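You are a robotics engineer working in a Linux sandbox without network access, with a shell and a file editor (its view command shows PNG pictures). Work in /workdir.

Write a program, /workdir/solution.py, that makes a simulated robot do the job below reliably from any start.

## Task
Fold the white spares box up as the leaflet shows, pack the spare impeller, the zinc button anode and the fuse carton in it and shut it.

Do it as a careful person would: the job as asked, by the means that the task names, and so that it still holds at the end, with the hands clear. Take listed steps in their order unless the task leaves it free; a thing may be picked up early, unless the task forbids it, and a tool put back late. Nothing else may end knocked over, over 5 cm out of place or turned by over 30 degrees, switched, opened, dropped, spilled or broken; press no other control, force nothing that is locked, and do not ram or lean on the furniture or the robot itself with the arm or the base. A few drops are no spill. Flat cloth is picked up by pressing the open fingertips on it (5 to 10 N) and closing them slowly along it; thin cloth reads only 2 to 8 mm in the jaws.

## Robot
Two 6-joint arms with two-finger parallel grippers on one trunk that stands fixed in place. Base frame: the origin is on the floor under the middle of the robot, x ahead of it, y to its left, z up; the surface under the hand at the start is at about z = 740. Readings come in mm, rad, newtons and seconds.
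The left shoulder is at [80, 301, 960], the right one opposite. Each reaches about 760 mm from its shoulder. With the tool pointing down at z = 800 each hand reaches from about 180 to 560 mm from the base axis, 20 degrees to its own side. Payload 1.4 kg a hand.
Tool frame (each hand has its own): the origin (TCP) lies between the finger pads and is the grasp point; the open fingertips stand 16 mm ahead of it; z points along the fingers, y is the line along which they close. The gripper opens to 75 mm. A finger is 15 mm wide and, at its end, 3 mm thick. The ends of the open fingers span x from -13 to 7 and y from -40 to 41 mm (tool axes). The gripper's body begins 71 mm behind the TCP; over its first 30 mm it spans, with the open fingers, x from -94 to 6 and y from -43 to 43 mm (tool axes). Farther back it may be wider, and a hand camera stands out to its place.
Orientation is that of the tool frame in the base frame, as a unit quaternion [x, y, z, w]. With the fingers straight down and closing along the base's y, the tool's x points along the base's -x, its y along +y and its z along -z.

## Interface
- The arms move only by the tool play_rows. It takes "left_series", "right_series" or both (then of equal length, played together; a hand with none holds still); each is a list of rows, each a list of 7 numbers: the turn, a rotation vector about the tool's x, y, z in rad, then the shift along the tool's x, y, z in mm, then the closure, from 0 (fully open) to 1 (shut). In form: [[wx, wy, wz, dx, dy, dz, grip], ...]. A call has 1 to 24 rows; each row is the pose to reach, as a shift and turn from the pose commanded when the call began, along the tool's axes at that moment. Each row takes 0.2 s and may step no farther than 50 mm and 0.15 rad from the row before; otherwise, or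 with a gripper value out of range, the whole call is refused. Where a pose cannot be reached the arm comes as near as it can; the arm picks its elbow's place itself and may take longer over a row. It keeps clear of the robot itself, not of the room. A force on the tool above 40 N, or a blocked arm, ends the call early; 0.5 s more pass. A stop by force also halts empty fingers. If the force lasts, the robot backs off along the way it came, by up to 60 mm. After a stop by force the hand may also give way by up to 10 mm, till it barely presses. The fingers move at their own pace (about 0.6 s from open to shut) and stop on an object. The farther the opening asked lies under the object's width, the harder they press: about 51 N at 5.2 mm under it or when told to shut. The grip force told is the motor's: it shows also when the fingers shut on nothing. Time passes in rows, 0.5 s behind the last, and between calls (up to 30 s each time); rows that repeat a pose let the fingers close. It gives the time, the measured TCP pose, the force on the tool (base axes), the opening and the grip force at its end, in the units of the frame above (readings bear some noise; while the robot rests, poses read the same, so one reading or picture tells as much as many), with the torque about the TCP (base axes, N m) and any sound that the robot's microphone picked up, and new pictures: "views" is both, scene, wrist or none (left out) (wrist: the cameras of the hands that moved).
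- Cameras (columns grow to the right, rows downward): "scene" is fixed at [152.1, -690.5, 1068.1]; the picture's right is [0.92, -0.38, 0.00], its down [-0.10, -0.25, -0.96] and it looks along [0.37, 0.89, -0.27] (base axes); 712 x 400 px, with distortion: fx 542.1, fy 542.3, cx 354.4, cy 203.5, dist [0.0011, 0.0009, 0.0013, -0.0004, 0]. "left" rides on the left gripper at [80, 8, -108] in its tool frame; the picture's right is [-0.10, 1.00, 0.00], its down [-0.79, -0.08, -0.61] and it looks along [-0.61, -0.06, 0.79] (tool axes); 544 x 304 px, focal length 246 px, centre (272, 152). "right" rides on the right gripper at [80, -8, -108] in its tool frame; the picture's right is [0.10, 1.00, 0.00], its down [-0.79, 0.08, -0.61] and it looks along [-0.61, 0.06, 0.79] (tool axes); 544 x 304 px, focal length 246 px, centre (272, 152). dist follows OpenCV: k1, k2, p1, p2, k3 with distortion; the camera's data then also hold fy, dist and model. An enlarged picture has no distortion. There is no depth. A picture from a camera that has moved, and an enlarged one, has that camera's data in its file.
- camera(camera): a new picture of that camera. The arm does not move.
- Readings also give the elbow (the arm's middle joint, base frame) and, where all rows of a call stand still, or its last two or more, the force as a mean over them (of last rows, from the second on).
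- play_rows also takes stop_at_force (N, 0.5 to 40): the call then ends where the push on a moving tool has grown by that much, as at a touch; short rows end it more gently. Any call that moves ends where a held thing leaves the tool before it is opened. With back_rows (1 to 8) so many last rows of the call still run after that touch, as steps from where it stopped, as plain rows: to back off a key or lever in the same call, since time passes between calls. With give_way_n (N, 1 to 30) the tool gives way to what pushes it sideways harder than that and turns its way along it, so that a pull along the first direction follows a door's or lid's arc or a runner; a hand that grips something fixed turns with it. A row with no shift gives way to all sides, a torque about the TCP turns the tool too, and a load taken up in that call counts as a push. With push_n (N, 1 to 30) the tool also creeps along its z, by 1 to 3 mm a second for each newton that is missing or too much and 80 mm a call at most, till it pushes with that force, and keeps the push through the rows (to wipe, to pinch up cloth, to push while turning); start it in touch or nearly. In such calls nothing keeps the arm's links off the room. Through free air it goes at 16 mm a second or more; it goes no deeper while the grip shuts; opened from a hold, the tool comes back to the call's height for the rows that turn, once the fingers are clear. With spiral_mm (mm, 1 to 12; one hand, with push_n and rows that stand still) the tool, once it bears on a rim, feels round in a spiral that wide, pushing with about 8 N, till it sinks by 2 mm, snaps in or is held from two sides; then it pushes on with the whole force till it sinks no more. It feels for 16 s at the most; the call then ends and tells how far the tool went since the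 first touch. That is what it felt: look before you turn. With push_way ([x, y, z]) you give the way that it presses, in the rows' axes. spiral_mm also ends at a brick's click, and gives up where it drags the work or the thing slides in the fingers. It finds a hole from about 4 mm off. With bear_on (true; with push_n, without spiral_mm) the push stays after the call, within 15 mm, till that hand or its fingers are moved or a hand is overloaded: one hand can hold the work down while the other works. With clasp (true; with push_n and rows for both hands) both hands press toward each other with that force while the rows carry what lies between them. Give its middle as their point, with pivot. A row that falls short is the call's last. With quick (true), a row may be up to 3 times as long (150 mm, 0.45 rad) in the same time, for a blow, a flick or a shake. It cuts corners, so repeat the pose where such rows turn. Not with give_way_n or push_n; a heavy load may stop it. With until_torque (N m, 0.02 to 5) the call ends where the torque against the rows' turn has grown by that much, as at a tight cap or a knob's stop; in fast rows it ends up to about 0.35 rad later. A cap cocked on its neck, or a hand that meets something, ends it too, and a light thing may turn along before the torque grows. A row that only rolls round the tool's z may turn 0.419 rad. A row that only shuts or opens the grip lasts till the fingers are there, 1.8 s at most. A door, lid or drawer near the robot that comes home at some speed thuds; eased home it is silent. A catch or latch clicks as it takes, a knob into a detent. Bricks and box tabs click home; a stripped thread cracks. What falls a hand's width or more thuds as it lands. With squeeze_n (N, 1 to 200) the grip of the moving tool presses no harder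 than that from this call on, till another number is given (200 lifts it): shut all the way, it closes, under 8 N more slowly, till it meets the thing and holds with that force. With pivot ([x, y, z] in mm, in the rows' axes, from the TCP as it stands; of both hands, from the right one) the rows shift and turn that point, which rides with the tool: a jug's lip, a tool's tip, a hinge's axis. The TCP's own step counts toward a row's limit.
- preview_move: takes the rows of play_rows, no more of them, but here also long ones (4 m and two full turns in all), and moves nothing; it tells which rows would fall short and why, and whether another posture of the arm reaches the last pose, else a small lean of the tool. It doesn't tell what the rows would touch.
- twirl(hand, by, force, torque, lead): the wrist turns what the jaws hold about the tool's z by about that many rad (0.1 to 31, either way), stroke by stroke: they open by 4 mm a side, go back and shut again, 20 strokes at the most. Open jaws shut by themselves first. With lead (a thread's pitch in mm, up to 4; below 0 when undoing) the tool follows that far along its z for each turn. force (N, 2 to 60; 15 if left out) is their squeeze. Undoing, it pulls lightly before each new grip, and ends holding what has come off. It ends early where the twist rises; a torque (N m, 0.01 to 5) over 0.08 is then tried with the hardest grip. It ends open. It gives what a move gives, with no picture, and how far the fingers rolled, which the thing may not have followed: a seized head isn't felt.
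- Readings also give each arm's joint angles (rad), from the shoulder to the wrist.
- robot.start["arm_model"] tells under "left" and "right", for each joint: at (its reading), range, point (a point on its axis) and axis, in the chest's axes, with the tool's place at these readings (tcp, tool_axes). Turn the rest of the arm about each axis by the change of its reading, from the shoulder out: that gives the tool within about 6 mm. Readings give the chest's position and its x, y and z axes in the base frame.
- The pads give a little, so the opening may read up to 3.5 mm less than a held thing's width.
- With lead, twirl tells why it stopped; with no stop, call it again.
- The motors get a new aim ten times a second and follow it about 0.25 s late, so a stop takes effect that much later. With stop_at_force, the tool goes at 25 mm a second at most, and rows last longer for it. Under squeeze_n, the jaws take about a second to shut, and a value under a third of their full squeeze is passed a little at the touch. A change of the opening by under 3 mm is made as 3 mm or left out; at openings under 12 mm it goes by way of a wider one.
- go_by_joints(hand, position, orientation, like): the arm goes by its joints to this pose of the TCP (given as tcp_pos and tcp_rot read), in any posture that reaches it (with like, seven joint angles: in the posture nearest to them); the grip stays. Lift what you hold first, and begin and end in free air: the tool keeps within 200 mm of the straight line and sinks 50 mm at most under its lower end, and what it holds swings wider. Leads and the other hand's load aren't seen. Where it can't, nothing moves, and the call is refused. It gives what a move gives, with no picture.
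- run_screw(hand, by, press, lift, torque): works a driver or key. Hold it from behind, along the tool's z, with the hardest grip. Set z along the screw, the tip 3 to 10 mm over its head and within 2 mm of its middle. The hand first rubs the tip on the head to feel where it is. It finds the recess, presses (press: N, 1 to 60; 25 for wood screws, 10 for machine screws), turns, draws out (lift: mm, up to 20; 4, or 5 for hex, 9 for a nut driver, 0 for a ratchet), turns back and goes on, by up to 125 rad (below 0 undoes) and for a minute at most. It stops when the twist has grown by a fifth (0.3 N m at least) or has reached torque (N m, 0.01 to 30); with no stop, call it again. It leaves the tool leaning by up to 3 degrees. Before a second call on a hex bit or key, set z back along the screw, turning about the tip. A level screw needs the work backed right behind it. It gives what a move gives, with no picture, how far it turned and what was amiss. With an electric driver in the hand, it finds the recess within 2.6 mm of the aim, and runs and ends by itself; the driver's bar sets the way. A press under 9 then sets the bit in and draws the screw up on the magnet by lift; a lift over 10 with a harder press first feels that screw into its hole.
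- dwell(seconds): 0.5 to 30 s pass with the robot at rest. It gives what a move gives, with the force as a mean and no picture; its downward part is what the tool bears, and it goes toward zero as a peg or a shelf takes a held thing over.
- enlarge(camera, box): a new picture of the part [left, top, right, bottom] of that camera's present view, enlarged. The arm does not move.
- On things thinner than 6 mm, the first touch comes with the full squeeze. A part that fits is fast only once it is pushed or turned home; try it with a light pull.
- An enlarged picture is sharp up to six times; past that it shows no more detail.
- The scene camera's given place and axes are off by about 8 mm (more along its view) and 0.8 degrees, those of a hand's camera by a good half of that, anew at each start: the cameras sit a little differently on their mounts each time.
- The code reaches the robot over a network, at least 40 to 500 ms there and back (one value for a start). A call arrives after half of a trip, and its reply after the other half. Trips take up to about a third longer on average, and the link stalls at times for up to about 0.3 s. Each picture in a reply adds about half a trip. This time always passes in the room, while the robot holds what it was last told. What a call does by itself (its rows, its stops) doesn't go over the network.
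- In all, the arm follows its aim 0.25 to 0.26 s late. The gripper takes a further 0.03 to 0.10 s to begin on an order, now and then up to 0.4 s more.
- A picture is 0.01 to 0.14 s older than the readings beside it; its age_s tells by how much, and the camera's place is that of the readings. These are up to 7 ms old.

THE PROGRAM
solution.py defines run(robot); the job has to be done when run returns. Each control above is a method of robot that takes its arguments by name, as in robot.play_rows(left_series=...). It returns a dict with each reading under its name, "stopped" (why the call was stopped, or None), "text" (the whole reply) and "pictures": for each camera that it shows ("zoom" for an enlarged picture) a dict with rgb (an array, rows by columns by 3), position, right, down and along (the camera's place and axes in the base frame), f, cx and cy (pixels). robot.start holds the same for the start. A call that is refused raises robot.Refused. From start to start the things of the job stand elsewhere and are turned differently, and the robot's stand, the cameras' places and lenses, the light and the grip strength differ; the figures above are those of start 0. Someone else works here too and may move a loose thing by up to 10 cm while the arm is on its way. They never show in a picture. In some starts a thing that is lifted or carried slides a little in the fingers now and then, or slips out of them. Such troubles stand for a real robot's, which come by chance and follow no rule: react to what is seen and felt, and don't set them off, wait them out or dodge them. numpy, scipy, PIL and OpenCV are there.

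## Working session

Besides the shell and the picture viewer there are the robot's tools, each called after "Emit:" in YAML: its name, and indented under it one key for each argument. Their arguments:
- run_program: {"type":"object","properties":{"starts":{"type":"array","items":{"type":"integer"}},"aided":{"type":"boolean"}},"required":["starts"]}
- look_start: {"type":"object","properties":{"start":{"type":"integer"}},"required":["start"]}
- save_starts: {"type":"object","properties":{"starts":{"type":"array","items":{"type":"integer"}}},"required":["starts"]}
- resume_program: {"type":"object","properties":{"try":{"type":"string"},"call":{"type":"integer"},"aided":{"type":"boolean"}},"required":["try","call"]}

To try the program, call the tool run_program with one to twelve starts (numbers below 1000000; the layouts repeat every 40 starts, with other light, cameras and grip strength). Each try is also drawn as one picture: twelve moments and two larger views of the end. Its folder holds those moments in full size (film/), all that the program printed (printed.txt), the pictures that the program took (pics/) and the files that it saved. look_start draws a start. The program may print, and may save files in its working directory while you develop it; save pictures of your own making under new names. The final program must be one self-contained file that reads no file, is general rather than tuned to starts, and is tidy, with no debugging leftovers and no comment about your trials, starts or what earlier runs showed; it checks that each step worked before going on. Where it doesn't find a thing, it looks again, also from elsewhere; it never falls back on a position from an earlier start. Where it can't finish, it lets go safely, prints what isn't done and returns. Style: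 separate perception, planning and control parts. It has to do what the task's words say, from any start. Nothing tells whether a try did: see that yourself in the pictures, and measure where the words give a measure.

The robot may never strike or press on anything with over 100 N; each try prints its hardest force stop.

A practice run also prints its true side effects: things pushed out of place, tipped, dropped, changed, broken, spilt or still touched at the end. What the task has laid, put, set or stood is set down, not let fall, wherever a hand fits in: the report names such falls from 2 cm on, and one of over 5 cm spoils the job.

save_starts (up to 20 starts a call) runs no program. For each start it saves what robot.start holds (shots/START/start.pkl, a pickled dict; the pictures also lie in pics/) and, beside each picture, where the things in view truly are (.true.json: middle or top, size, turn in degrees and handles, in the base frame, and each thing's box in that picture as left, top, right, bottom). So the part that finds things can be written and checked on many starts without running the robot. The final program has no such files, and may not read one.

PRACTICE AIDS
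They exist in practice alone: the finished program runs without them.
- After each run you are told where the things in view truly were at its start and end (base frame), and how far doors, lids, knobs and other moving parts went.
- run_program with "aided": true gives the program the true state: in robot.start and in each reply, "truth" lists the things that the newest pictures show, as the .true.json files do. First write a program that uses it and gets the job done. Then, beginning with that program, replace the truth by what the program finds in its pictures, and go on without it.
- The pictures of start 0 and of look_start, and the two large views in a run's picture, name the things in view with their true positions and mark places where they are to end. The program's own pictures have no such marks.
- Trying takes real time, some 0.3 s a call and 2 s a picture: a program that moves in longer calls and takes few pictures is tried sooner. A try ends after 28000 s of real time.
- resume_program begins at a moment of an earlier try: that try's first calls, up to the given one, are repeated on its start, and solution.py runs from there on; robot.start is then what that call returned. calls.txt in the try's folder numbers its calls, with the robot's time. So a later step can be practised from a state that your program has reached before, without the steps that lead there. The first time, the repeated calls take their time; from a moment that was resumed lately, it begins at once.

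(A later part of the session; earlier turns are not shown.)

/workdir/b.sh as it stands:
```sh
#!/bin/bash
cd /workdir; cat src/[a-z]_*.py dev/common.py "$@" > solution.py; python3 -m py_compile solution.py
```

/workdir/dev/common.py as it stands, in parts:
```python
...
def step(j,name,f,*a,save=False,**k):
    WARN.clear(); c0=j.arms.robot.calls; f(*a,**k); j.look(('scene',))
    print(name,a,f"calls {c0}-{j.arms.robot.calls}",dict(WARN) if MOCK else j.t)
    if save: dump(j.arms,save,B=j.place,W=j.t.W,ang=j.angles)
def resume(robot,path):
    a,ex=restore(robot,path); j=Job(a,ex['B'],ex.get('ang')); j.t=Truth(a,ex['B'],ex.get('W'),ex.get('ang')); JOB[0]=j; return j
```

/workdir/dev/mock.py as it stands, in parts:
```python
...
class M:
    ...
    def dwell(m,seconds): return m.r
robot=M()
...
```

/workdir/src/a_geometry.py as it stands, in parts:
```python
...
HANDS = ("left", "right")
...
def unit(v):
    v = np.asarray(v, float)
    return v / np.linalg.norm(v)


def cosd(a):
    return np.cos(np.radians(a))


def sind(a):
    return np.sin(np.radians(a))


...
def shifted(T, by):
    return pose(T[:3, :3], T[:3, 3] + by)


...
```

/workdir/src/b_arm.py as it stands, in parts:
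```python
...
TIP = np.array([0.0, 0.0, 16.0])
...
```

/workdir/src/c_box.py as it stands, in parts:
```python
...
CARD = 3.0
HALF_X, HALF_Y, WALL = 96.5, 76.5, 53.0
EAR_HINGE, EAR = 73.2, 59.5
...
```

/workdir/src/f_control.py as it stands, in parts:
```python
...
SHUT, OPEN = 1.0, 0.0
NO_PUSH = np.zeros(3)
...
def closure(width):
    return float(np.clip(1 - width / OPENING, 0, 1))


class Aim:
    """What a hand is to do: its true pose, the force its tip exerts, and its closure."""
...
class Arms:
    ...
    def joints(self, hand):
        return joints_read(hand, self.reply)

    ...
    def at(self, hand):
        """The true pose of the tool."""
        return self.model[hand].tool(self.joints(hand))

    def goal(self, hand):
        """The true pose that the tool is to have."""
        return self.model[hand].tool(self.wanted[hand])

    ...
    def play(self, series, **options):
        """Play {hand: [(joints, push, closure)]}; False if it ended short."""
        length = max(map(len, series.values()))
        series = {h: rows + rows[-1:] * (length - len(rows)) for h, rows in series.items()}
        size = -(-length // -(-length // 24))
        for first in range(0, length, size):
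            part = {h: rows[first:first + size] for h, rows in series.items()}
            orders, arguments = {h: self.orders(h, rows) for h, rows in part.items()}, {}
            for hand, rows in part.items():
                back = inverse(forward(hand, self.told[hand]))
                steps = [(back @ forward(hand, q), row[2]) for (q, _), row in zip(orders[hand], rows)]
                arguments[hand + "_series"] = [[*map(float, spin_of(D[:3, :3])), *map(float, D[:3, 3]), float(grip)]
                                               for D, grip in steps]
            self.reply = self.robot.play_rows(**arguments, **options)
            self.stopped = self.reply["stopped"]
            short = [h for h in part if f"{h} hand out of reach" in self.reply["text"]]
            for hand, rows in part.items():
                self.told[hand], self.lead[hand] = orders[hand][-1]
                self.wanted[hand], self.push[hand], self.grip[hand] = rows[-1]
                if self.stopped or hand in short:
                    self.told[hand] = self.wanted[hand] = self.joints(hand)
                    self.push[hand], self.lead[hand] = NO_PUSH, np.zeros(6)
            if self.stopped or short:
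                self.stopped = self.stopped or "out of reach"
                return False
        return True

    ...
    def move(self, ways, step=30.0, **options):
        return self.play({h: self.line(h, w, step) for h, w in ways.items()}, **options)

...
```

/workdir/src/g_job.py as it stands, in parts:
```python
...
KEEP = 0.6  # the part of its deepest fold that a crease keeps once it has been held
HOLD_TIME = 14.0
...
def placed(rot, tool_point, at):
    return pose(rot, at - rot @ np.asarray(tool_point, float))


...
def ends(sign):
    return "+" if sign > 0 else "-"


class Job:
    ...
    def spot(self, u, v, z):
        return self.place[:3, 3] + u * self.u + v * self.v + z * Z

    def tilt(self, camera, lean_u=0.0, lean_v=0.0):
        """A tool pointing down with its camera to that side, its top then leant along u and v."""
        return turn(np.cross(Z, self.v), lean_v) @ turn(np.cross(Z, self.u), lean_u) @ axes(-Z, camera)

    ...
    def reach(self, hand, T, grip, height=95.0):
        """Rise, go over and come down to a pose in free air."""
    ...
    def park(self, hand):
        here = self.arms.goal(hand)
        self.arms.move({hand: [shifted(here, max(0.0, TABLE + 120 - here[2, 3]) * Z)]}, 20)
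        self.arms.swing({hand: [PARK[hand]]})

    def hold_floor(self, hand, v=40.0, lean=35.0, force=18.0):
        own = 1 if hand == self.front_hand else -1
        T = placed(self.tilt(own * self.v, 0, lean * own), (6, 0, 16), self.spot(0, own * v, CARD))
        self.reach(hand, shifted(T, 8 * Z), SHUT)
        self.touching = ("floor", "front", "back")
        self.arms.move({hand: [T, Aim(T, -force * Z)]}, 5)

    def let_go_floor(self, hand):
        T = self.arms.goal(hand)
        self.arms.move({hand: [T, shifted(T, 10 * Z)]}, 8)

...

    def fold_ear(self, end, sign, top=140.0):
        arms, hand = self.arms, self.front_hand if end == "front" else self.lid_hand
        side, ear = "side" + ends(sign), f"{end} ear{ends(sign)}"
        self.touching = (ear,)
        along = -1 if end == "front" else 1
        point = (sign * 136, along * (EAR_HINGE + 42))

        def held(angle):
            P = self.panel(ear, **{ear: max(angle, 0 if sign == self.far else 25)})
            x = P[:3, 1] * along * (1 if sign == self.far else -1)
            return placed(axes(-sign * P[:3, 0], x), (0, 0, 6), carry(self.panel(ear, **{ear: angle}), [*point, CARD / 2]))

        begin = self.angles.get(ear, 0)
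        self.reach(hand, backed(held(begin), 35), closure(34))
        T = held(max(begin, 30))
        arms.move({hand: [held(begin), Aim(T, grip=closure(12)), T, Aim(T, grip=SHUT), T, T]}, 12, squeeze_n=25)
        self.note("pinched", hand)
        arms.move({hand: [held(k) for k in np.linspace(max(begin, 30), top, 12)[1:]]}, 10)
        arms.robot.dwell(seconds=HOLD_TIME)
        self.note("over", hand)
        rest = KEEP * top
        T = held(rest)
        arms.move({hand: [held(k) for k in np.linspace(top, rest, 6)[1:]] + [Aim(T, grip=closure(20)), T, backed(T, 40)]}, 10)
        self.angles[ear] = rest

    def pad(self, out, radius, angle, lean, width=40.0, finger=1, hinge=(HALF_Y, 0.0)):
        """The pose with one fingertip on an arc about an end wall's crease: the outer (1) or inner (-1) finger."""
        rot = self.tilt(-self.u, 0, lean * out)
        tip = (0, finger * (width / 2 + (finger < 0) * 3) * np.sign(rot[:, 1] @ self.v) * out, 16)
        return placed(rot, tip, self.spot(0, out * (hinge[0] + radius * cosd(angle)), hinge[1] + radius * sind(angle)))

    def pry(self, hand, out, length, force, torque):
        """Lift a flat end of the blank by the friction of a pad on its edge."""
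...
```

Emit:
resume_program:
  try: "025_start35"
  call: 166
  aided: true

```text
start 35: the program ran to its end; ended at 498 s after 35 calls; force stops 0; side effects: spares box is still touched; spares box front is still touched; spares box inner is still touched; picture: runs/026_start35/film.png
truly, at the start (base frame, mm): white spares box middle [354.0, 55.0, 741.0], turned -178.0 degrees; spare impeller middle [314.0, 360.0, 751.0], turned 137.0 degrees; white spares box inside top [354.0, 53.0, 743.0], turned -178.0 degrees; zinc button anode middle [408.0, 293.0, 750.0], turned 128.0 degrees; fuse carton middle [422.0, -425.0, 750.0], turned 141.0 degrees; white spares box right back ear middle [234.0, -52.0, 741.0], turned to 0.0 degrees (shut 90.0, open 0.0); white spares box right lid wing middle [248.0, -153.0, 741.0], turned to 0.0 degrees (shut 90.0, open 0.0); white spares box back wall middle [357.0, -48.0, 741.0], turned to -0.0 degrees (shut 90.0, open 0.0); white spares box lid middle [361.0, -146.0, 741.0], turned to 0.0 degrees (shut 90.0, open 0.0); white spares box right side middle [231.0, 51.0, 741.0], turned to -0.0 degrees (shut 90.0, open 0.0); white spares box inner wall middle [348.0, 217.0, 741.0], turned to -0.0 degrees (shut 90.0, open 0.0); white spares box wall top middle [349.0, 188.0, 741.0], turned to -0.0 degrees (shut 90.0, open 0.0); white spares box front wall middle [350.0, 158.0, 741.0], turned to -0.0 degrees (shut 90.0, open 0.0); white spares box right front ear middle [227.0, 153.0, 741.0], turned to -0.0 degrees (shut 90.0, open 0.0); white spares box lid flap middle [364.0, -240.0, 741.0], turned to 0.0 degrees (shut 90.0, open 0.0); white spares box left back ear middle [480.0, -43.0, 741.0],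 turned to 0.0 degrees (shut 90.0, open 0.0)
truly, at the end (base frame, mm): white spares box middle [356.0, 63.0, 754.0], turned -180.0 degrees; spare impeller middle [314.0, 360.0, 751.0], turned 137.0 degrees; white spares box inside top [356.0, 61.0, 755.0], turned -180.0 degrees; zinc button anode middle [443.0, 370.0, 750.0], turned 125.0 degrees; fuse carton middle [422.0, -425.0, 750.0], turned 141.0 degrees; white spares box wall top middle [356.0, 140.0, 821.0], turned to 32.7 degrees (shut 90.0, open 0.0); white spares box inner wall middle [356.0, 115.0, 815.0], turned to 82.6 degrees (shut 90.0, open 0.0); white spares box back wall middle [357.0, -39.0, 742.0], turned to 8.6 degrees (shut 90.0, open 0.0); white spares box front wall middle [356.0, 141.0, 792.0], turned to 77.6 degrees (shut 90.0, open 0.0); white spares box left back ear middle [426.0, -17.0, 770.0], turned to 82.7 degrees (shut 90.0, open 0.0); white spares box right back ear middle [287.0, -17.0, 770.0], turned to 82.4 degrees (shut 90.0, open 0.0); white spares box left front ear middle [425.0, 132.0, 793.0], turned to 88.1 degrees (shut 90.0, open 0.0); white spares box right front ear middle [287.0, 132.0, 793.0], turned to 88.1 degrees (shut 90.0, open 0.0); white spares box left side middle [455.0, 59.0, 780.0], turned to 86.5 degrees (shut 90.0, open 0.0); white spares box right side middle [258.0, 59.0, 780.0], turned to 86.1 degrees (shut 90.0, open 0.0); white spares box lid middle [357.0, -137.0, 741.0], turned to 0.3 degrees (shut 90.0, open 0.0)
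truly, parts that move: white spares box right back ear turns from 90 (shut) to 0 (open) degrees: 0 at the start, 0 to 82.9 on the way, 82.4 at the end; white spares box right lid wing turns from 90 (shut) to 0 (open) degrees: 0 at the start, 0 to 0 on the way, 0 at the end; white spares box back wall turns from 90 (shut) to 0 (open) degrees: -0 at the start, -0.9 to 8.7 on the way, 8.6 at the end; white spares box lid turns from 90 (shut) to 0 (open) degrees: 0 at the start, -0.2 to 0.3 on the way, 0.3 at the end; white spares box right side turns from 90 (shut) to 0 (open) degrees: -0 at the start, -0 to 141.7 on the way, 86.1 at the end; white spares box inner wall turns from 90 (shut) to 0 (open) degrees: -0 at the start, -0 to 121.3 on the way, 82.6 at the end; white spares box wall top turns from 90 (shut) to 0 (open) degrees: -0 at the start, -0 to 56.5 on the way, 32.7 at the end; white spares box front wall turns from 90 (shut) to 0 (open) degrees: -0 at the start, -0.1 to 92.3 on the way, 77.6 at the end
  85 l [  0.5 115.5  88.2] e[ 0.6  4.6 -0.1] F[ 0.3 -1.3  0.2] w59.9 [357 39 179.3 t0] f=83 fE+=88 top=3
  (90, 14, 12) l [-0.  91.3 86.3] e[ 0.1  1.6 -0.5] F[-0.3 -1.9 -2.6] w59.7 [357 39 179.3 t0] f=91 fE+=94 inner=9 top=11
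  (90, 30, 13) l [-0.2 82.9 82.4] e[0.  4.1 0.4] F[-0.2 -2.2 -6.9] w59.9 [357 39 179.3 t0] f=92 fE+=105 inner=13 top=18
  (86, 50, 13) l [-0.4 75.4 74.6] e[-0.3  1.2  0.3] F[-0.1 -0.3 -6.6] w59.9 [357 39 179.3 t0] f=92 fE+=104 inner=13 top=36
  (78, 68, 13) l [-0.8 81.1 68.7] e[-0.6  3.4  1.2] F[-0.1  0.1 -8.4] w59.9 [357 39 179.3 t0] f=92 fE+=102 inner=11 top=42
  (76, 80, 13) l [-1.  78.7 63.9] e[-0.8  1.7  3.2] F[-0.   0.9 -8.2] w60.2 [357 39 179.3 t0] f=92 fE+=102 inner=12 top=53
  (80, 87, 13) l [-0.9 76.5 62.2] e[-0.7 10.2  7.8] F[ -0.2  -0.6 -11.9] w52.1 [357 39 179.3 t0] f=92 fE+=102 inner=16 top=54
  (86, 90, 13) l [-1.  72.5 58.3] e[-0.8 14.  10.4] F[  0.1  -2.6 -14. ] w48.6 [357 39 179.3 t0] f=92 fE+=101 inner=33 top=52
  (90, 90, 18) l [-0.6 70.3 56.3] e[-0.5 15.6 14.8] F[  0.1  -3.7 -16.6] w45.4 [357 39 179.3 t0] f=92 fE+=101 inner=38 top=52
  (90, 90, 35) l [-1.1 68.4 53.4] e[-0.9 10.4 21.3] F[  0.4  -3.4 -20.2] w40.0 [357 39 179.4 t0] f=91 fE+=100 inner=46 top=51
  (90, 90, 55) l [-0.9 64.6 51.5] e[-0.7  1.6 26.9] F[  0.9  -3.  -21.8] w30.2 [357 39 179.3 t0] f=91 fE+=100 inner=51 side+=84 side-=84 top=51
!! 191 stopped in row 4 (left hand): the held thing left the tool; the commanded pose is now the measured o []
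  (90, 90, 75) l [-1.7 67.5 47.1] e[0. 0. 0.] F[0. 0. 0.] w18.9 [357 39 179.5 t0] f=90 fE+=92 inner=82 side+=86 side-=86 top=53
!! 193 stopped in row 7 (left hand): the held thing left the tool; the commanded pose is now the measured o []
  (90, 90, 88) l [-0.5 68.3 29.9] e[0. 0. 0.] F[0. 0. 0.] w11.1 [357 36 179.5 t0] f=90 fE+=90 inner=120 side+=88 side-=88 top=54
  squeeze l [ 0.1 70.5 28.7] e[ 0.3 -2.1 10.6] F[ 0.4 -1.2 -8.2] w9.5 [357 37 179.8 t1] f=90 fE+=90 inner=121 side+=88 side-=88 top=56
  open l [ 1.5 70.1 18.9] e[ 1.7 -2.5  0.8] F[-0.2  0.1 -2.2] w30.8 [358 44 179.5 t0] f=88 fE+=89 inner=107 side+=88 side-=88 top=44
  out l [ 0.8 76.  75.5] e[ 1.   3.4 -2.5] F[-0.1  0.1  3.7] w28.6 [357 45 179.4 t9] b=9 f=78 fE+=88 inner=83 side+=86 side-=86 top=33
over () calls 167-201 [357 45 179.4 t9] back=9 backE+=82 backE-=83 front=78 frontE+=88 frontE-=83? inner=83 side+=86 side-=86 top=33
DUMP over 201
```

```bash
cd /workdir && cat > dev/e8.py <<'E'
def run(robot):
    j=resume(robot,'/workdir/runs/025_start35/up.pkl'); F,L=j.front_hand,j.lid_hand; a=j.arms
    j.touching=('inner','front','top')
    def S(vi,z,lean,down=0,inward=0,vo=None):
        w=60 if vo is None else vo-vi
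        rot=j.tilt(-j.u,0,lean); tip=(0,-w/2*np.sign(rot[:,1]@j.v),16)
        return Aim(placed(rot,tip,j.spot(0,vi,z)),-down*Z-inward*j.v,closure(w))
    def over():
        P=lambda r,k,l,**kw: j.pad(1,r,k,l,width=60,finger=-1,**kw)
        a.move({F:[Aim(P(150,45,25),grip=closure(60)),P(130,30,25),P(100,38,25),P(100,55,25),P(102,75,25),S(72,102,25,0,2)]},10,squeeze_n=40)
        j.note('85',F)
        for k in ((55,97,20,2,3),(42,86,15,4,3),(34,73,10,5.5,1.5),(31,63,5,7,0,88),(31,55,5,10,0,86),(31,48,5,12,0,86),(33,40,5,12,0,86),(37,32,5,8,0,84),(45,24,5,4,0,81),(55,20,3,2,0,79),(64,18,0,0,0,78)):
            A=S(*k)
            a.move({F:[A,A]},5); j.note(k[:2],F)
            if a.stopped: print(a.reply['text'][:600])
        T=A.T
        a.move({F:[Aim(T,grip=SHUT)]*4}); j.note('squeeze',F)
    step(j,'over',over,save='over')
E
./b.sh dev/e8.py && python3 dev/mock.py 35; grep -n -i "left the tool" -r runs/026_start35/*.txt | cut -c1-400
```

```text
over () calls 167-181 {}
DUMP over 181
runs/026_start35/printed.txt:12:!! 191 stopped in row 4 (left hand): the held thing left the tool; the commanded pose is now the measured o []
runs/026_start35/printed.txt:14:!! 193 stopped in row 7 (left hand): the held thing left the tool; the commanded pose is now the measured o []
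```

Emit:
resume_program:
  try: "025_start35"
  call: 166
  aided: true

```text
start 35: the program ran to its end; ended at 492 s after 29 calls; force stops 0; side effects: spares box is still touched; spares box front is still touched; spares box inner is still touched; picture: runs/027_start35/film.png
truly, at the start (base frame, mm): white spares box middle [354.0, 55.0, 741.0], turned -178.0 degrees; spare impeller middle [314.0, 360.0, 751.0], turned 137.0 degrees; white spares box inside top [354.0, 53.0, 743.0], turned -178.0 degrees; zinc button anode middle [408.0, 293.0, 750.0], turned 128.0 degrees; fuse carton middle [422.0, -425.0, 750.0], turned 141.0 degrees; white spares box right back ear middle [234.0, -52.0, 741.0], turned to 0.0 degrees (shut 90.0, open 0.0); white spares box right lid wing middle [248.0, -153.0, 741.0], turned to 0.0 degrees (shut 90.0, open 0.0); white spares box back wall middle [357.0, -48.0, 741.0], turned to -0.0 degrees (shut 90.0, open 0.0); white spares box lid middle [361.0, -146.0, 741.0], turned to 0.0 degrees (shut 90.0, open 0.0); white spares box right side middle [231.0, 51.0, 741.0], turned to -0.0 degrees (shut 90.0, open 0.0); white spares box inner wall middle [348.0, 217.0, 741.0], turned to -0.0 degrees (shut 90.0, open 0.0); white spares box wall top middle [349.0, 188.0, 741.0], turned to -0.0 degrees (shut 90.0, open 0.0); white spares box front wall middle [350.0, 158.0, 741.0], turned to -0.0 degrees (shut 90.0, open 0.0); white spares box right front ear middle [227.0, 153.0, 741.0], turned to -0.0 degrees (shut 90.0, open 0.0); white spares box lid flap middle [364.0, -240.0, 741.0], turned to 0.0 degrees (shut 90.0, open 0.0); white spares box left back ear middle [480.0, -43.0, 741.0], turned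 to 0.0 degrees (shut 90.0, open 0.0)
truly, at the end (base frame, mm): white spares box middle [358.0, 52.0, 742.0], turned -180.0 degrees; spare impeller middle [314.0, 360.0, 751.0], turned 137.0 degrees; white spares box inside top [358.0, 51.0, 743.0], turned -180.0 degrees; zinc button anode middle [443.0, 370.0, 750.0], turned 125.0 degrees; fuse carton middle [422.0, -425.0, 750.0], turned 141.0 degrees; white spares box inner wall middle [357.0, 123.0, 772.0], turned to 121.5 degrees (shut 90.0, open 0.0); white spares box front wall middle [357.0, 129.0, 768.0], turned to 90.5 degrees (shut 90.0, open 0.0); white spares box wall top middle [357.0, 126.0, 796.0], turned to 57.9 degrees (shut 90.0, open 0.0); white spares box back wall middle [358.0, -51.0, 742.0], turned to -0.3 degrees (shut 90.0, open 0.0); white spares box right front ear middle [289.0, 126.0, 769.0], turned to 90.0 degrees (shut 90.0, open 0.0); white spares box right back ear middle [289.0, -25.0, 770.0], turned to 82.8 degrees (shut 90.0, open 0.0); white spares box left back ear middle [426.0, -24.0, 770.0], turned to 83.1 degrees (shut 90.0, open 0.0); white spares box right side middle [260.0, 52.0, 768.0], turned to 87.7 degrees (shut 90.0, open 0.0); white spares box left side middle [455.0, 52.0, 768.0], turned to 87.7 degrees (shut 90.0, open 0.0); white spares box lid middle [358.0, -149.0, 742.0], turned to 0.1 degrees (shut 90.0, open 0.0); white spares box right lid wing middle [246.0, -152.0, 742.0], turned to 0.0 degrees (shut 90.0, open 0.0)
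truly, parts that move: white spares box right back ear turns from 90 (shut) to 0 (open) degrees: 0 at the start, 0 to 82.9 on the way, 82.8 at the end; white spares box right lid wing turns from 90 (shut) to 0 (open) degrees: 0 at the start, 0 to 0 on the way, 0 at the end; white spares box back wall turns from 90 (shut) to 0 (open) degrees: -0 at the start, -0.3 to 0.8 on the way, -0.3 at the end; white spares box lid turns from 90 (shut) to 0 (open) degrees: 0 at the start, -0.1 to 0.1 on the way, 0.1 at the end; white spares box right side turns from 90 (shut) to 0 (open) degrees: -0 at the start, -0 to 87.7 on the way, 87.7 at the end; white spares box inner wall turns from 90 (shut) to 0 (open) degrees: -0 at the start, -0 to 121.8 on the way, 121.5 at the end; white spares box wall top turns from 90 (shut) to 0 (open) degrees: -0 at the start, -0 to 57.9 on the way, 57.9 at the end; white spares box front wall turns from 90 (shut) to 0 (open) degrees: -0 at the start, -0 to 92.5 on the way, 90.5 at the end
.1 47. ] e[ 0.3 -1.3  1.4] F[ -0.2  -0.1 -14.6] w54.0 [357 39 179.3 t0] f=91 fE+=100 fE-=100 inner=66 top=36
  (33, 40) l [ 0.  60.1 40.8] e[0.2 0.6 3.1] F[  0.1  -0.2 -15.6] w54.0 [357 39 179.3 t0] f=91 fE+=93 fE-=93 inner=82 side+=84 top=43
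  (37, 32) l [-2.5 59.4 19. ] e[ -2.3  -1.1 -10.9] F[-0.   1.6 -3.4] w47.5 [357 39 179.3 t0] f=88 fE+=89 fE-=89 inner=88 side+=85 side-=85 top=44
!! 187 stopped in row 4 (left hand): the held thing left the tool; the commanded pose is now the measured o []
  (45, 24) l [-1.9 61.8 16.2] e[0. 0. 0.] F[0. 0. 0.] w36.2 [357 40 179.3 t0] f=89 fE+=89 fE-=89 inner=104 side+=86 side-=86 top=42
clock: 485.2
left_tcp_pos: [354.6, 110.7, 773.2]
left_tcp_rot: [0.036, 0.998, -0.048, 0.012]
left_wrist_force: [0.3, 0.1, 0.2]
left_moment: [-0.02, 0.01, -0.01]
left_grip_width: 36.2
left_gripper_force: 2.1
left_joint angles: [0.483, 0.639, 0.0, 1.852, 0.588, 1.496, 0.415]
left_elbow: [217.0, 217.0, 1172.0]
right_tcp_pos: [349.5, -1.1, 768.1]
right_tcp_rot: [-0.646, 0.664, 0.267, 0.266]
right_wrist_force: [0.0, 0.1, -0.8]
right_moment: [0.05, -0.04, 0.0]
right_grip_width: 0.0
right_gripper_force: 23.2
right_joint angles: [0.639, 0.586, 0.0, 2.131, -0.11, 0.983, -0.738]
right_elbow: [193.2, -20
  (55, 20) l [ 0.2 65.8 18.3] e[ 0.4 -1.3 -1.1] F[0.1 0.4 0.5] w24.3 [359 39 178.9 t1] f=89 fE+=90 fE-=90 inner=112 side+=87 side-=87 top=47
!! 191 stopped in row 3 (left hand): the held thing left the tool; the commanded pose is now the measured o []
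  (64, 18) l [-0.4 70.5 17.1] e[0. 0. 0.] F[0. 0. 0.] w12.4 [359 39 178.9 t1] f=90 fE+=90 fE-=90 inner=121 side+=88 side-=88 top=53
clock: 489.3
left_tcp_pos: [356.1, 119.3, 774.2]
left_tcp_rot: [0.038, 0.999, -0.001, 0.011]
left_wrist_force: [-0.5, -0.1, -0.6]
left_moment: [0.04, 0.03, 0.0]
left_grip_width: 12.4
left_gripper_force: 4.6
left_joint angles: [0.501, 0.658, 0.0, 1.808, 0.654, 1.578, 0.424]
left_elbow: [218.9, 213.1, 1169.0]
right_tcp_pos: [349.4, -2.7, 767.6]
right_tcp_rot: [-0.645, 0.666, 0.264, 0.265]
right_wrist_force: [0.0, -0.3, -0.8]
right_moment: [0.0, 0.01, -0.01]
right_grip_width: 0.0
right_gripper_force: 22.5
right_joint angles: [0.637, 0.585, 0.0, 2.129, -0.103, 0.99, -0.738]
right_elbow: [193.2, -2
  squeeze l [-1.8 72.9 15.8] e[-1.6  1.8 -2.2] F[ 0.2 -0.3  1.6] w8.4 [358 38 179.4 t0] f=90 fE+=90 fE-=90 inner=122 side+=88 side-=88 top=58
over () calls 167-195 [358 38 179.4 t0] backE+=83 backE-=83 front=90 frontE+=90 frontE-=90 inner=122 side+=88 side-=88 top=58
DUMP over 195
```

```bash
cd /workdir && python3 - <<'E'
s=open('src/f_control.py').read()
old=s[s.index("                if self.stopped or hand in short:"):s.index("            if self.stopped or short:")]
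new='''            for hand in HANDS if self.stopped else short:
                self.told[hand] = self.wanted[hand] = self.joints(hand)
                self.push[hand], self.lead[hand] = NO_PUSH, np.zeros(6)
'''
s=s.replace(old,new)
open('src/f_control.py','w').write(s)
E
head -8 runs/027_start35/printed.txt | cut -c1-170; grep -n "stopped in" -A0 runs/027_start35/calls.txt | head -3; tail -5 runs/027_start35/calls.txt | cut -c1-200
cat > dev/e9.py <<'E'
def run(robot):
    j=resume(robot,'/workdir/runs/027_start35/over.pkl'); F,L=j.front_hand,j.lid_hand; a=j.arms
    a.told[L]=a.wanted[L]=a.joints(L); a.push[L]=NO_PUSH
    a.move({L:[Aim(a.goal(L),-15*Z)]})
    j.touching=('inner','front','top')
    def over():
        T=placed(j.tilt(-j.u),TIP,j.spot(0,73,30))
        a.move({F:[Aim(a.goal(F),grip=closure(17))]*2+[T,Aim(T,grip=SHUT),T,T,T]},5,squeeze_n=30); j.note('squeeze',F)
        for f in (8,14,20,26,32):
            a.move({F:[Aim(T,-f*Z)]*2}); j.note(f,F)
        a.move({F:[Aim(a.at(F),grip=closure(30))]*4}); j.note('open',F)
    step(j,'over',over)
E
./b.sh dev/e9.py && python3 dev/mock.py 35
```

```text
  85 l [ 0.5 97.9 91.7] e[ 0.7 -1.4  2.4] F[ 0.3 -1.9 -0.2] w59.9 [357 39 179.3 t0] f=90 fE+=91 fE-=91 inner=4 top=5
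  (55, 97) l [ 0.3 79.9 88.2] e[ 0.5 -3.3  1.5] F[-0.2 -2.5 -3.3] w59.7 [357 39 179.3 t0] f=92 fE+=105 fE-=106 inner=13 top=15
  (42, 86) l [-0.1 65.6 78.3] e[ 0.1 -5.4  0.1] F[-0.1 -1.8 -4. ] w59.9 [357 40 179.3 t0] f=92 fE+=106 fE-=106 inner=13 top=37
  (34, 73) l [ 0.7 58.6 67.2] e[ 0.9 -5.1 -0.6] F[-0.2 -0.4 -5.4] w59.9 [357 39 179.3 t0] f=92 fE+=104 fE-=104 inner=13 top=55
  (31, 63) l [ 0.1 57.2 60.9] e[ 0.3 -2.3  0.4] F[-0.1  0.5 -8.1] w57.0 [357 39 179.3 t0] f=92 fE+=103 fE-=103 inner=30 top=51
  (31, 55) l [ 0.2 55.6 52.7] e[ 0.4 -2.9  0.1] F[ -0.2   0.4 -11.9] w54.0 [357 39 179.3 t0] f=92 fE+=102 fE-=102 inner=48 top=45
  (31, 48) l [ 0.1 57.1 47. ] e[ 0.3 -1.3  1.4] F[ -0.2  -0.1 -14.6] w54.0 [357 39 179.3 t0] f=91 fE+=100 fE-=100 inner=66 top=36
  (33, 40) l [ 0.  60.1 40.8] e[0.2 0.6 3.1] F[  0.1  -0.2 -15.6] w54.0 [357 39 179.3 t0] f=91 fE+=93 fE-=93 inner=82 side+=84 top=43
191 489.3 s play_rows
192 489.6 s camera
193 491.2 s play_rows
194 491.4 s camera
195 491.7 s camera
over () calls 197-204 {'floor': (2, 'l', 204), 'ftab': (-14, 'l', 204), 'front ear-': (1, 'l', 204)}
```

Emit:
resume_program:
  try: "027_start35"
  call: 195
  aided: true

```text
start 35: the program ran to its end; ended at 511 s after 17 calls; force stops 0; side effects: spares box is still touched; spares box inner is still touched; picture: runs/028_start35/film.png
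truly, at the start (base frame, mm): white spares box middle [354.0, 55.0, 741.0], turned -178.0 degrees; spare impeller middle [314.0, 360.0, 751.0], turned 137.0 degrees; white spares box inside top [354.0, 53.0, 743.0], turned -178.0 degrees; zinc button anode middle [408.0, 293.0, 750.0], turned 128.0 degrees; fuse carton middle [422.0, -425.0, 750.0], turned 141.0 degrees; white spares box right back ear middle [234.0, -52.0, 741.0], turned to 0.0 degrees (shut 90.0, open 0.0); white spares box right lid wing middle [248.0, -153.0, 741.0], turned to 0.0 degrees (shut 90.0, open 0.0); white spares box back wall middle [357.0, -48.0, 741.0], turned to -0.0 degrees (shut 90.0, open 0.0); white spares box lid middle [361.0, -146.0, 741.0], turned to 0.0 degrees (shut 90.0, open 0.0); white spares box right side middle [231.0, 51.0, 741.0], turned to -0.0 degrees (shut 90.0, open 0.0); white spares box inner wall middle [348.0, 217.0, 741.0], turned to -0.0 degrees (shut 90.0, open 0.0); white spares box wall top middle [349.0, 188.0, 741.0], turned to -0.0 degrees (shut 90.0, open 0.0); white spares box front wall middle [350.0, 158.0, 741.0], turned to -0.0 degrees (shut 90.0, open 0.0); white spares box right front ear middle [227.0, 153.0, 741.0], turned to -0.0 degrees (shut 90.0, open 0.0); white spares box lid flap middle [364.0, -240.0, 741.0], turned to 0.0 degrees (shut 90.0, open 0.0); white spares box left back ear middle [480.0, -43.0, 741.0], turned to 0.0 degrees (shut 90.0, open 0.0)
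truly, at the end (base frame, mm): white spares box middle [357.0, 52.0, 741.0], turned -180.0 degrees; spare impeller middle [314.0, 360.0, 751.0], turned 137.0 degrees; white spares box inside top [357.0, 51.0, 743.0], turned -180.0 degrees; zinc button anode middle [443.0, 370.0, 750.0], turned 125.0 degrees; fuse carton middle [422.0, -425.0, 750.0], turned 141.0 degrees; white spares box inner wall middle [357.0, 114.0, 775.0], turned to 109.0 degrees (shut 90.0, open 0.0); white spares box front wall middle [357.0, 129.0, 768.0], turned to 88.8 degrees (shut 90.0, open 0.0); white spares box wall top middle [357.0, 127.0, 797.0], turned to 47.5 degrees (shut 90.0, open 0.0); white spares box back wall middle [358.0, -51.0, 742.0], turned to 0.2 degrees (shut 90.0, open 0.0); white spares box right front ear middle [289.0, 126.0, 769.0], turned to 89.5 degrees (shut 90.0, open 0.0); white spares box right back ear middle [289.0, -25.0, 769.0], turned to 82.7 degrees (shut 90.0, open 0.0); white spares box left front ear middle [426.0, 126.0, 769.0], turned to 89.5 degrees (shut 90.0, open 0.0); white spares box left back ear middle [426.0, -24.0, 769.0], turned to 83.0 degrees (shut 90.0, open 0.0); white spares box right side middle [260.0, 52.0, 768.0], turned to 87.8 degrees (shut 90.0, open 0.0); white spares box left side middle [455.0, 52.0, 768.0], turned to 87.8 degrees (shut 90.0, open 0.0); white spares box lid middle [358.0, -149.0, 742.0], turned to -0.2 degrees (shut 90.0, open 0.0)
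truly, parts that move: white spares box right back ear turns from 90 (shut) to 0 (open) degrees: 0 at the start, 0 to 82.9 on the way, 82.7 at the end; white spares box right lid wing turns from 90 (shut) to 0 (open) degrees: 0 at the start, 0 to 0 on the way, 0 at the end; white spares box back wall turns from 90 (shut) to 0 (open) degrees: -0 at the start, -0.3 to 0.8 on the way, 0.2 at the end; white spares box lid turns from 90 (shut) to 0 (open) degrees: 0 at the start, -0.2 to 0.1 on the way, -0.2 at the end; white spares box right side turns from 90 (shut) to 0 (open) degrees: -0 at the start, -0 to 87.9 on the way, 87.8 at the end; white spares box inner wall turns from 90 (shut) to 0 (open) degrees: -0 at the start, -0 to 121.9 on the way, 109 at the end; white spares box wall top turns from 90 (shut) to 0 (open) degrees: -0 at the start, -0 to 59.8 on the way, 47.5 at the end; white spares box front wall turns from 90 (shut) to 0 (open) degrees: -0 at the start, -0 to 92.5 on the way, 88.8 at the end
  squeeze l [-1.8 74.  27.2] e[-1.6  0.9 -2.8] F[0.3 0.1 3.8] w8.4 [358 38 179.4 t0] 
  8 l [-1.4 74.6 25.1] e[-1.2  1.5 -4.9] F[ 0.1  0.1 -3. ] w8.4 [358 38 179.4 t0] 
  14 l [-1.3 74.5 24.4] e[-1.1  1.4 -5.6] F[ 0.1  0.1 -8.6] w8.4 [357 38 179.5 t0] 
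  20 l [-1.9 74.5 23.5] e[-1.7  1.4 -6.5] F[  0.1   0.1 -14.3] w8.4 [357 38 179.5 t0] 
  26 l [-1.5 74.6 23.1] e[-1.3  1.5 -6.9] F[  0.    0.2 -20.2] w8.4 [357 38 179.5 t0] inner=120 top=59
  32 l [-2.  74.9 22.4] e[-1.8  1.8 -7.6] F[ -0.1   0.3 -25.5] w8.4 [357 38 179.5 t0] inner=120 top=60
  open l [-3.8 68.8 15.3] e[-1.6 -6.1 -7. ] F[0.2 1.8 2.5] w30.5 [358 38 179.4 t0] f=89 inner=109 top=48
over () calls 197-212 [358 38 179.4 t0] backE+=83 backE-=83 front=89 frontE+=90 frontE-=90 inner=109 side+=88 side-=88 top=48
```

```bash
cd /workdir
python3 - <<'E'
s=open('src/g_job.py').read()
i=s.index("    def fold_ear(")
s=s[:i]+'''    def press_side(self, sign, top=153.0):
        """Bend a standing side far inward with a fingertip, so that it stays upright when let go."""
        arms, hand, side = self.arms, self.front_hand, "side" + ends(sign)
        self.touching = (side,)
        out = sign * self.place[:3, 0]
        rot = self.tilt(self.v, 0, 25)

        def pressing(angle, torque=0.0, radius=42.0):
            point = self.spot(0, 40, CARD / 2) + HALF_X * out + radius * (cosd(angle) * out + sind(angle) * Z)
            normal = sind(angle) * out - cosd(angle) * Z
            T = placed(rot, (6, 0, 16), point + CARD / 2 * normal + 3 * sind(angle) * out)
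            return Aim(T, -torque / radius * unit(normal + 0.2 * Z * (angle > 115)))

        begin = self.angles[side]
        self.reach(hand, shifted(pressing(begin).T, 16 * out), SHUT)
        arms.move({hand: [pressing(k, np.interp(k, [begin, 130, 136, 148], [0, 190, 220, 380]))
                          for k in np.linspace(begin, top, 9)]}, 8)
        self.note("over", hand)
        arms.robot.dwell(seconds=HOLD_TIME)
        self.note("held", hand)
        arms.move({hand: [pressing(k) for k in np.linspace(top - 8, 85, 5)] + [shifted(pressing(85).T, 10 * out)]}, 10)
        self.angles[side] = KEEP * top

'''+s[i:]
open('src/g_job.py','w').write(s)
E
cat > dev/e9.py <<'E'
def run(robot):
    j=resume(robot,'/workdir/runs/025_start35/sides.pkl'); F,L=j.front_hand,j.lid_hand; a=j.arms
    j.let_go_floor(L)
    step(j,'hold',j.hold_floor,L,55,41,22)
    step(j,'press',j.press_side,j.far)
    step(j,'press',j.press_side,-j.far,save='sides')
E
./b.sh dev/e9.py && python3 dev/mock.py 35
```

```text
hold ('right', 55, 41, 22) calls 90-94 {}
press (-1,) calls 94-101 {'hands': (-10, 'l', 101)}
press (1,) calls 101-107 {'hands': (-5, 'l', 105)}
DUMP sides 107
```

Emit:
resume_program:
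  try: "025_start35"
  call: 88
  aided: true

```text
start 35: the program ran to its end; ended at 301 s after 26 calls; force stops 0; side effects: spares box is still touched; picture: runs/029_start35/film.png
truly, at the start (base frame, mm): white spares box middle [354.0, 55.0, 741.0], turned -178.0 degrees; spare impeller middle [314.0, 360.0, 751.0], turned 137.0 degrees; white spares box inside top [354.0, 53.0, 743.0], turned -178.0 degrees; zinc button anode middle [408.0, 293.0, 750.0], turned 128.0 degrees; fuse carton middle [422.0, -425.0, 750.0], turned 141.0 degrees; white spares box right back ear middle [234.0, -52.0, 741.0], turned to 0.0 degrees (shut 90.0, open 0.0); white spares box right lid wing middle [248.0, -153.0, 741.0], turned to 0.0 degrees (shut 90.0, open 0.0); white spares box back wall middle [357.0, -48.0, 741.0], turned to -0.0 degrees (shut 90.0, open 0.0); white spares box lid middle [361.0, -146.0, 741.0], turned to 0.0 degrees (shut 90.0, open 0.0); white spares box right side middle [231.0, 51.0, 741.0], turned to -0.0 degrees (shut 90.0, open 0.0); white spares box inner wall middle [348.0, 217.0, 741.0], turned to -0.0 degrees (shut 90.0, open 0.0); white spares box wall top middle [349.0, 188.0, 741.0], turned to -0.0 degrees (shut 90.0, open 0.0); white spares box front wall middle [350.0, 158.0, 741.0], turned to -0.0 degrees (shut 90.0, open 0.0); white spares box right front ear middle [227.0, 153.0, 741.0], turned to -0.0 degrees (shut 90.0, open 0.0); white spares box lid flap middle [364.0, -240.0, 741.0], turned to 0.0 degrees (shut 90.0, open 0.0); white spares box left back ear middle [480.0, -43.0, 741.0], turned to 0.0 degrees (shut 90.0, open 0.0)
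truly, at the end (base frame, mm): white spares box middle [357.0, 55.0, 741.0], turned -180.0 degrees; spare impeller middle [314.0, 360.0, 751.0], turned 137.0 degrees; white spares box inside top [357.0, 53.0, 743.0], turned -180.0 degrees; zinc button anode middle [408.0, 293.0, 750.0], turned 128.0 degrees; fuse carton middle [422.0, -425.0, 750.0], turned 141.0 degrees; white spares box back wall middle [358.0, -49.0, 741.0], turned to 0.2 degrees (shut 90.0, open 0.0); white spares box right side middle [259.0, 54.0, 768.0], turned to 87.5 degrees (shut 90.0, open 0.0); white spares box right front ear middle [257.0, 157.0, 768.0], turned to -3.4 degrees (shut 90.0, open 0.0); white spares box right back ear middle [253.0, -48.0, 768.0], turned to -13.3 degrees (shut 90.0, open 0.0); white spares box left back ear middle [462.0, -47.0, 768.0], turned to -12.9 degrees (shut 90.0, open 0.0); white spares box left side middle [455.0, 55.0, 768.0], turned to 87.3 degrees (shut 90.0, open 0.0); white spares box lid middle [358.0, -147.0, 742.0], turned to -0.2 degrees (shut 90.0, open 0.0); white spares box front wall middle [357.0, 158.0, 742.0], turned to -0.0 degrees (shut 90.0, open 0.0); white spares box wall top middle [356.0, 188.0, 742.0], turned to 0.3 degrees (shut 90.0, open 0.0); white spares box inner wall middle [356.0, 217.0, 742.0], turned to 0.0 degrees (shut 90.0, open 0.0); white spares box right lid wing middle [246.0, -151.0, 742.0], turned to -0.0 degrees (shut 90.0, open 0.0)
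truly, parts that move: white spares box right back ear turns from 90 (shut) to 0 (open) degrees: 0 at the start, -18.9 to 0 on the way, -13.3 at the end; white spares box right lid wing turns from 90 (shut) to 0 (open) degrees: 0 at the start, 0 to 0 on the way, -0 at the end; white spares box back wall turns from 90 (shut) to 0 (open) degrees: -0 at the start, -0 to 1.1 on the way, 0.2 at the end; white spares box lid turns from 90 (shut) to 0 (open) degrees: 0 at the start, -0.2 to 0 on the way, -0.2 at the end; white spares box right side turns from 90 (shut) to 0 (open) degrees: -0 at the start, -0 to 146.6 on the way, 87.5 at the end; white spares box inner wall turns from 90 (shut) to 0 (open) degrees: -0 at the start, -0 to 0.1 on the way, 0 at the end; white spares box wall top turns from 90 (shut) to 0 (open) degrees: -0 at the start, -0 to 0.4 on the way, 0.3 at the end; white spares box front wall turns from 90 (shut) to 0 (open) degrees: -0 at the start, -0 to -0 on the way, -0 at the end
hold ('right', 55, 41, 22) calls 90-95 [357 40 179.5 t0] backE+=-2? backE-=-7 frontE+=-1 frontE-=1? side+=84 side-=85
  over l [59.5 36.2 28.2] e[-1.4  1.5  3.9] F[ -2.6  -1.  -11.3] w0.0 [357 40 179.5 t0] bE-=-22 fE-=-23 side-=144
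  held l [59.5 36.2 28.2] e[-1.4  1.5  3.9] F[ -2.6  -1.  -11.3] w0.0 [357 40 179.5 t0] bE-=-28 fE-=-28 side-=146
press (-1,) calls 95-105 [357 40 179.6 t0] backE+=-2 backE-=-13 frontE+=-1? frontE-=-4 side+=84 side-=87
  over l [-63.3  36.3  28.7] e[-2.   1.6  4.3] F[  5.   -2.6 -14.8] w0.0 [357 40 179.6 t0] fE+=-22 side+=144
  held l [-63.3  36.3  28.7] e[-2.   1.6  4.3] F[  5.   -2.6 -14.8] w0.0 [357 40 179.6 t0] fE+=-28 side+=147
press (1,) calls 105-114 [357 40 179.5 t0] backE+=-2? backE-=-13 frontE+=-3 frontE-=-4? side+=88 side-=87
DUMP sides 114
```

```bash
cd /workdir && python3 - <<'E'
s=open('src/g_job.py').read()
s=s.replace("def fold_ear(self, end, sign, top=140.0):","def fold_ear(self, end, sign, top=146.0):")
s=s.replace("point = (sign * 136, along * (EAR_HINGE + 42))","point = (sign * 140, along * (EAR_HINGE + 43))\n        self.angles[side] = 89.0")
s+='''
    def raise_front(self):
        arms, hand = self.arms, self.front_hand
        self.touching = ("front", "top", "inner")
        self.pry(hand, 1, 111.5, 7, 270)
        arms.move({hand: [Aim(self.pad(1, r, k, lean), -2 * self.v)
                          for r, k, lean in ((100, 45, 18), (95, 55, 20), (92, 65, 20), (92, 75, 20), (92, 86, 20))]}, 6)
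        self.note("up", hand)
        arms.move({hand: [self.pad(1, 95, k, 20) for k in (75, 60, 45)] + [shifted(self.pad(1, 95, 42, 20), 50 * Z)]}, 10)
'''
open('src/g_job.py','w').write(s)
E
cat > dev/e9.py <<'E'
def rollover(j):
    F,L=j.front_hand,j.lid_hand; a=j.arms
    def S(vi,z,lean,down=0,inward=0,vo=None):
        w=60 if vo is None else vo-vi
        rot=j.tilt(-j.u,0,lean); tip=(0,-w/2*np.sign(rot[:,1]@j.v),16)
        return Aim(placed(rot,tip,j.spot(0,vi,z)),-down*Z-inward*j.v,closure(w))
    P=lambda r,k,l,**kw: j.pad(1,r,k,l,width=60,finger=-1,**kw)
    a.move({F:[Aim(P(150,42,25),grip=closure(60)),P(130,27,25),P(100,33,25),P(100,55,25),P(102,75,25),S(72,102,25,0,2)]},10,squeeze_n=40)
    for k in ((55,97,20,2,2.5),(42,86,15,4,2),(34,73,10,5.5,1),(31,63,5,6,0,88),(31,55,5,7,0,86),(31,48,5,8,0,84),(33,40,5,8,0,82),(37,32,5,6,0,80),(45,24,5,4,0,79),(55,20,3,2,0,78),(64,18,0,0,0,78)):
        A=S(*k)
        a.move({F:[A,A]},5); j.note(k[:2],F)
    T=A.T
    a.move({F:[Aim(T,grip=SHUT)]*4}); j.note('squeeze',F)
    a.move({F:[Aim(T,grip=closure(30))]*4}); j.note('open',F)
def run(robot):
    j=resume(robot,'/workdir/runs/029_start35/sides.pkl'); F,L=j.front_hand,j.lid_hand; a=j.arms
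    keep=Job.note; Job.note=lambda *a:None
    j.let_go_floor(L)
    j.hold_floor(L,115)
    step(j,'ear',j.fold_ear,'front',j.far)
    step(j,'ear',j.fold_ear,'front',-j.far)
    j.let_go_floor(L); j.park(L)
    j.hold_floor(F,115)
    step(j,'ear',j.fold_ear,'back',j.far)
    step(j,'ear',j.fold_ear,'back',-j.far)
    j.let_go_floor(F); j.park(F)
    j.hold_floor(L,58,41)
    step(j,'front',j.raise_front,save='up')
    Job.note=keep
    step(j,'over',lambda:rollover(j),save='over')
E
./b.sh dev/e9.py && python3 dev/mock.py 35
```

```text
ear ('front', -1) calls 120-127 {}
ear ('front', 1) calls 127-134 {'hands': (5, 'l', 132)}
ear ('back', -1) calls 142-149 {}
ear ('back', 1) calls 149-156 {'hands': (0, 'r', 154)}
front () calls 164-171 {}
DUMP up 171
over () calls 171-186 {}
DUMP over 186
```

Emit:
resume_program:
  try: "029_start35"
  call: 114
  aided: true

```text
start 35: the program ran to its end; ended at 542 s after 91 calls; force stops 0; side effects: spares box is still touched; spares box inner is still touched; picture: runs/030_start35/film.png
truly, at the start (base frame, mm): white spares box middle [354.0, 55.0, 741.0], turned -178.0 degrees; spare impeller middle [314.0, 360.0, 751.0], turned 137.0 degrees; white spares box inside top [354.0, 53.0, 743.0], turned -178.0 degrees; zinc button anode middle [408.0, 293.0, 750.0], turned 128.0 degrees; fuse carton middle [422.0, -425.0, 750.0], turned 141.0 degrees; white spares box right back ear middle [234.0, -52.0, 741.0], turned to 0.0 degrees (shut 90.0, open 0.0); white spares box right lid wing middle [248.0, -153.0, 741.0], turned to 0.0 degrees (shut 90.0, open 0.0); white spares box back wall middle [357.0, -48.0, 741.0], turned to -0.0 degrees (shut 90.0, open 0.0); white spares box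 lid middle [361.0, -146.0, 741.0], turned to 0.0 degrees (shut 90.0, open 0.0); white spares box right side middle [231.0, 51.0, 741.0], turned to -0.0 degrees (shut 90.0, open 0.0); white spares box inner wall middle [348.0, 217.0, 741.0], turned to -0.0 degrees (shut 90.0, open 0.0); white spares box wall top middle [349.0, 188.0, 741.0], turned to -0.0 degrees (shut 90.0, open 0.0); white spares box front wall middle [350.0, 158.0, 741.0], turned to -0.0 degrees (shut 90.0, open 0.0); white spares box right front ear middle [227.0, 153.0, 741.0], turned to -0.0 degrees (shut 90.0, open 0.0); white spares box lid flap middle [364.0, -240.0, 741.0], turned to 0.0 degrees (shut 90.0, open 0.0); white spares box left back ear middle [480.0, -43.0, 741.0], turned to 0.0 degrees (shut 90.0, open 0.0)
truly, at the end (base frame, mm): white spares box middle [357.0, 57.0, 741.0], turned 180.0 degrees; spare impeller middle [314.0, 360.0, 751.0], turned 137.0 degrees; white spares box inside top [357.0, 55.0, 743.0], turned 180.0 degrees; zinc button anode middle [443.0, 371.0, 750.0], turned 125.0 degrees; fuse carton middle [422.0, -425.0, 750.0], turned 141.0 degrees; white spares box inner wall middle [357.0, 114.0, 772.0], turned to 54.9 degrees (shut 90.0, open 0.0); white spares box front wall middle [357.0, 134.0, 768.0], turned to 88.5 degrees (shut 90.0, open 0.0); white spares box wall top middle [357.0, 131.0, 794.0], turned to 94.1 degrees (shut 90.0, open 0.0); white spares box back wall middle [357.0, -47.0, 741.0], turned to 0.0 degrees (shut 90.0, open 0.0); white spares box right back ear middle [289.0, -18.0, 768.0], turned to 86.8 degrees (shut 90.0, open 0.0); white spares box left back ear middle [424.0, -18.0, 768.0], turned to 86.8 degrees (shut 90.0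, open 0.0); white spares box right side middle [260.0, 57.0, 768.0], turned to 89.9 degrees (shut 90.0, open 0.0); white spares box left side middle [453.0, 56.0, 768.0], turned to 89.9 degrees (shut 90.0, open 0.0); white spares box lid middle [356.0, -145.0, 741.0], turned to -0.0 degrees (shut 90.0, open 0.0); white spares box right lid wing middle [244.0, -148.0, 742.0], turned to 0.0 degrees (shut 90.0, open 0.0); white spares box left lid wing middle [469.0, -148.0, 742.0], turned to 0.0 degrees (shut 90.0, open 0.0)
truly, parts that move: white spares box right back ear turns from 90 (shut) to 0 (open) degrees: 0 at the start, -27.9 to 145.8 on the way, 86.8 at the end; white spares box right lid wing turns from 90 (shut) to 0 (open) degrees: 0 at the start, 0 to 0 on the way, 0 at the end; white spares box back wall turns from 90 (shut) to 0 (open) degrees: -0 at the start, -0.6 to 0.8 on the way, 0 at the end; white spares box lid turns from 90 (shut) to 0 (open) degrees: 0 at the start, -0.2 to 0.3 on the way, -0 at the end; white spares box right side turns from 90 (shut) to 0 (open) degrees: -0 at the start, -0 to 146.6 on the way, 89.9 at the end; white spares box inner wall turns from 90 (shut) to 0 (open) degrees: -0 at the start, -0 to 66.1 on the way, 54.9 at the end; white spares box wall top turns from 90 (shut) to 0 (open) degrees: -0 at the start, -0 to 98.3 on the way, 94.1 at the end; white spares box front wall turns from 90 (shut) to 0 (open) degrees: -0 at the start, -0.1 to 90.5 on the way, 88.5 at the end
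ontE-=87 side+=88? side-=88
ear ('front', 1) calls 128-136 [357 40 179.6 t0] backE+=-13 backE-=-13 frontE+=87 frontE-=87 side+=88 side-=88?
ear ('back', -1) calls 144-152 [357 40 179.5 t0] backE+=-13? backE-=87 frontE+=87 frontE-=87 side+=88 side-=88
ear ('back', 1) calls 152-160 [356 40 179.3 t0] backE+=87 backE-=87 frontE+=87 frontE-=87 side+=88 side-=88
front () calls 168-176 [357 40 179.2 t0] backE+=87 backE-=87 front=38 frontE+=87 frontE-=87 inner=1 side+=88 side-=88 top=1
DUMP up 176
  (55, 97) l [ 0.2 83.8 87.6] e[0.4 0.6 0.9] F[-0.3 -3.  -4.3] w59.7 [357 40 179.2 t0] f=90 fE+=90 fE-=90 inner=13 top=15
  (42, 86) l [-0.3 69.2 76.6] e[-0.1 -1.8 -1.6] F[-0.2 -1.4 -3.9] w59.9 [357 40 179.2 t0] f=90 fE+=90 fE-=90 inner=13 top=39
  (34, 73) l [-0.3 61.9 65.1] e[-0.1 -1.7 -2.6] F[-0.2 -0.3 -4.8] w59.9 [357 40 179.2 t0] f=90 fE+=90 fE-=90 inner=13 top=60
  (31, 63) l [-0.1 59.2 56. ] e[ 0.1 -0.2 -4.5] F[-0.2  0.6 -4.6] w57.0 [357 40 179.2 t0] f=90 fE+=90 fE-=90 inner=12 top=74
  (31, 55) l [-0.  58.1 44.7] e[ 0.2 -0.4 -7.9] F[-0.5  0.8 -4.5] w54.0 [357 40 179.2 t0] f=90 fE+=90 fE-=90 inner=12 side-=89 top=90
  (31, 48) l [ 0.3 59.  37.9] e[ 0.5  1.5 -7.8] F[-0.4  0.2 -6.9] w54.0 [357 40 179.2 t0] f=90 fE+=90 fE-=90 inner=13 side+=90 side-=90 top=97
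  (33, 40) l [-0.3 58.7 32.8] e[-0.1  1.2 -5. ] F[-0.4  0.3 -7.5] w49.1 [357 40 179.2 t0] f=90 fE+=90 fE-=90 inner=18 side+=90 side-=90 top=98
  (37, 32) l [ 0.2 58.2 26.7] e[ 0.4 -0.3 -3.4] F[ 0.   0.4 -6.4] w43.2 [357 40 179.2 t0] f=90 fE+=90 fE-=90 inner=28 side+=90 side-=90 top=98
  (45, 24) l [ 0.2 62.7 22.5] e[0.4 0.7 0. ] F[-0.1  0.  -5.7] w32.4 [357 40 179.2 t0] f=90 fE+=90 fE-=90 inner=43 side+=90 side-=90 top=98
!! 197 stopped in row 3 (left hand): the held thing left the tool; the commanded pose is now the measured o []
  (55, 20) l [-0.7 66.  21.9] e[0. 0. 0.] F[0. 0. 0.] w22.1 [357 40 179.1 t0] f=90 fE+=90 fE-=90 inner=60 side+=90 side-=90 top=98
  (64, 18) l [-0.2 65.6 23.5] e[-0.  -5.5  5.5] F[ 0.2  1.2 -3.7] w19.7 [357 37 179.1 t1] f=89 fE+=90 fE-=90 inner=65 side+=90 side-=90 top=96
  squeeze l [-0.2 65.6 23.5] e[-0.  -5.5  5.5] F[ 0.2  1.2 -3.7] w19.4 [357 37 179.0 t1] f=89 fE+=90 fE-=90 inner=66 side+=90 side-=90 top=95
  open l [ 0.8 67.8 20.8] e[ 1.  -3.3  2.8] F[-0.   0.3 -2.1] w27.3 [357 42 179.1 t0] f=89 fE+=90 fE-=90 inner=57 side+=90 side-=90 top=95
over () calls 176-205 [357 42 179.1 t0] backE+=87 backE-=87 front=88 frontE+=90 frontE-=90 inner=55 side+=90 side-=90 top=94
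DUMP over 205
```

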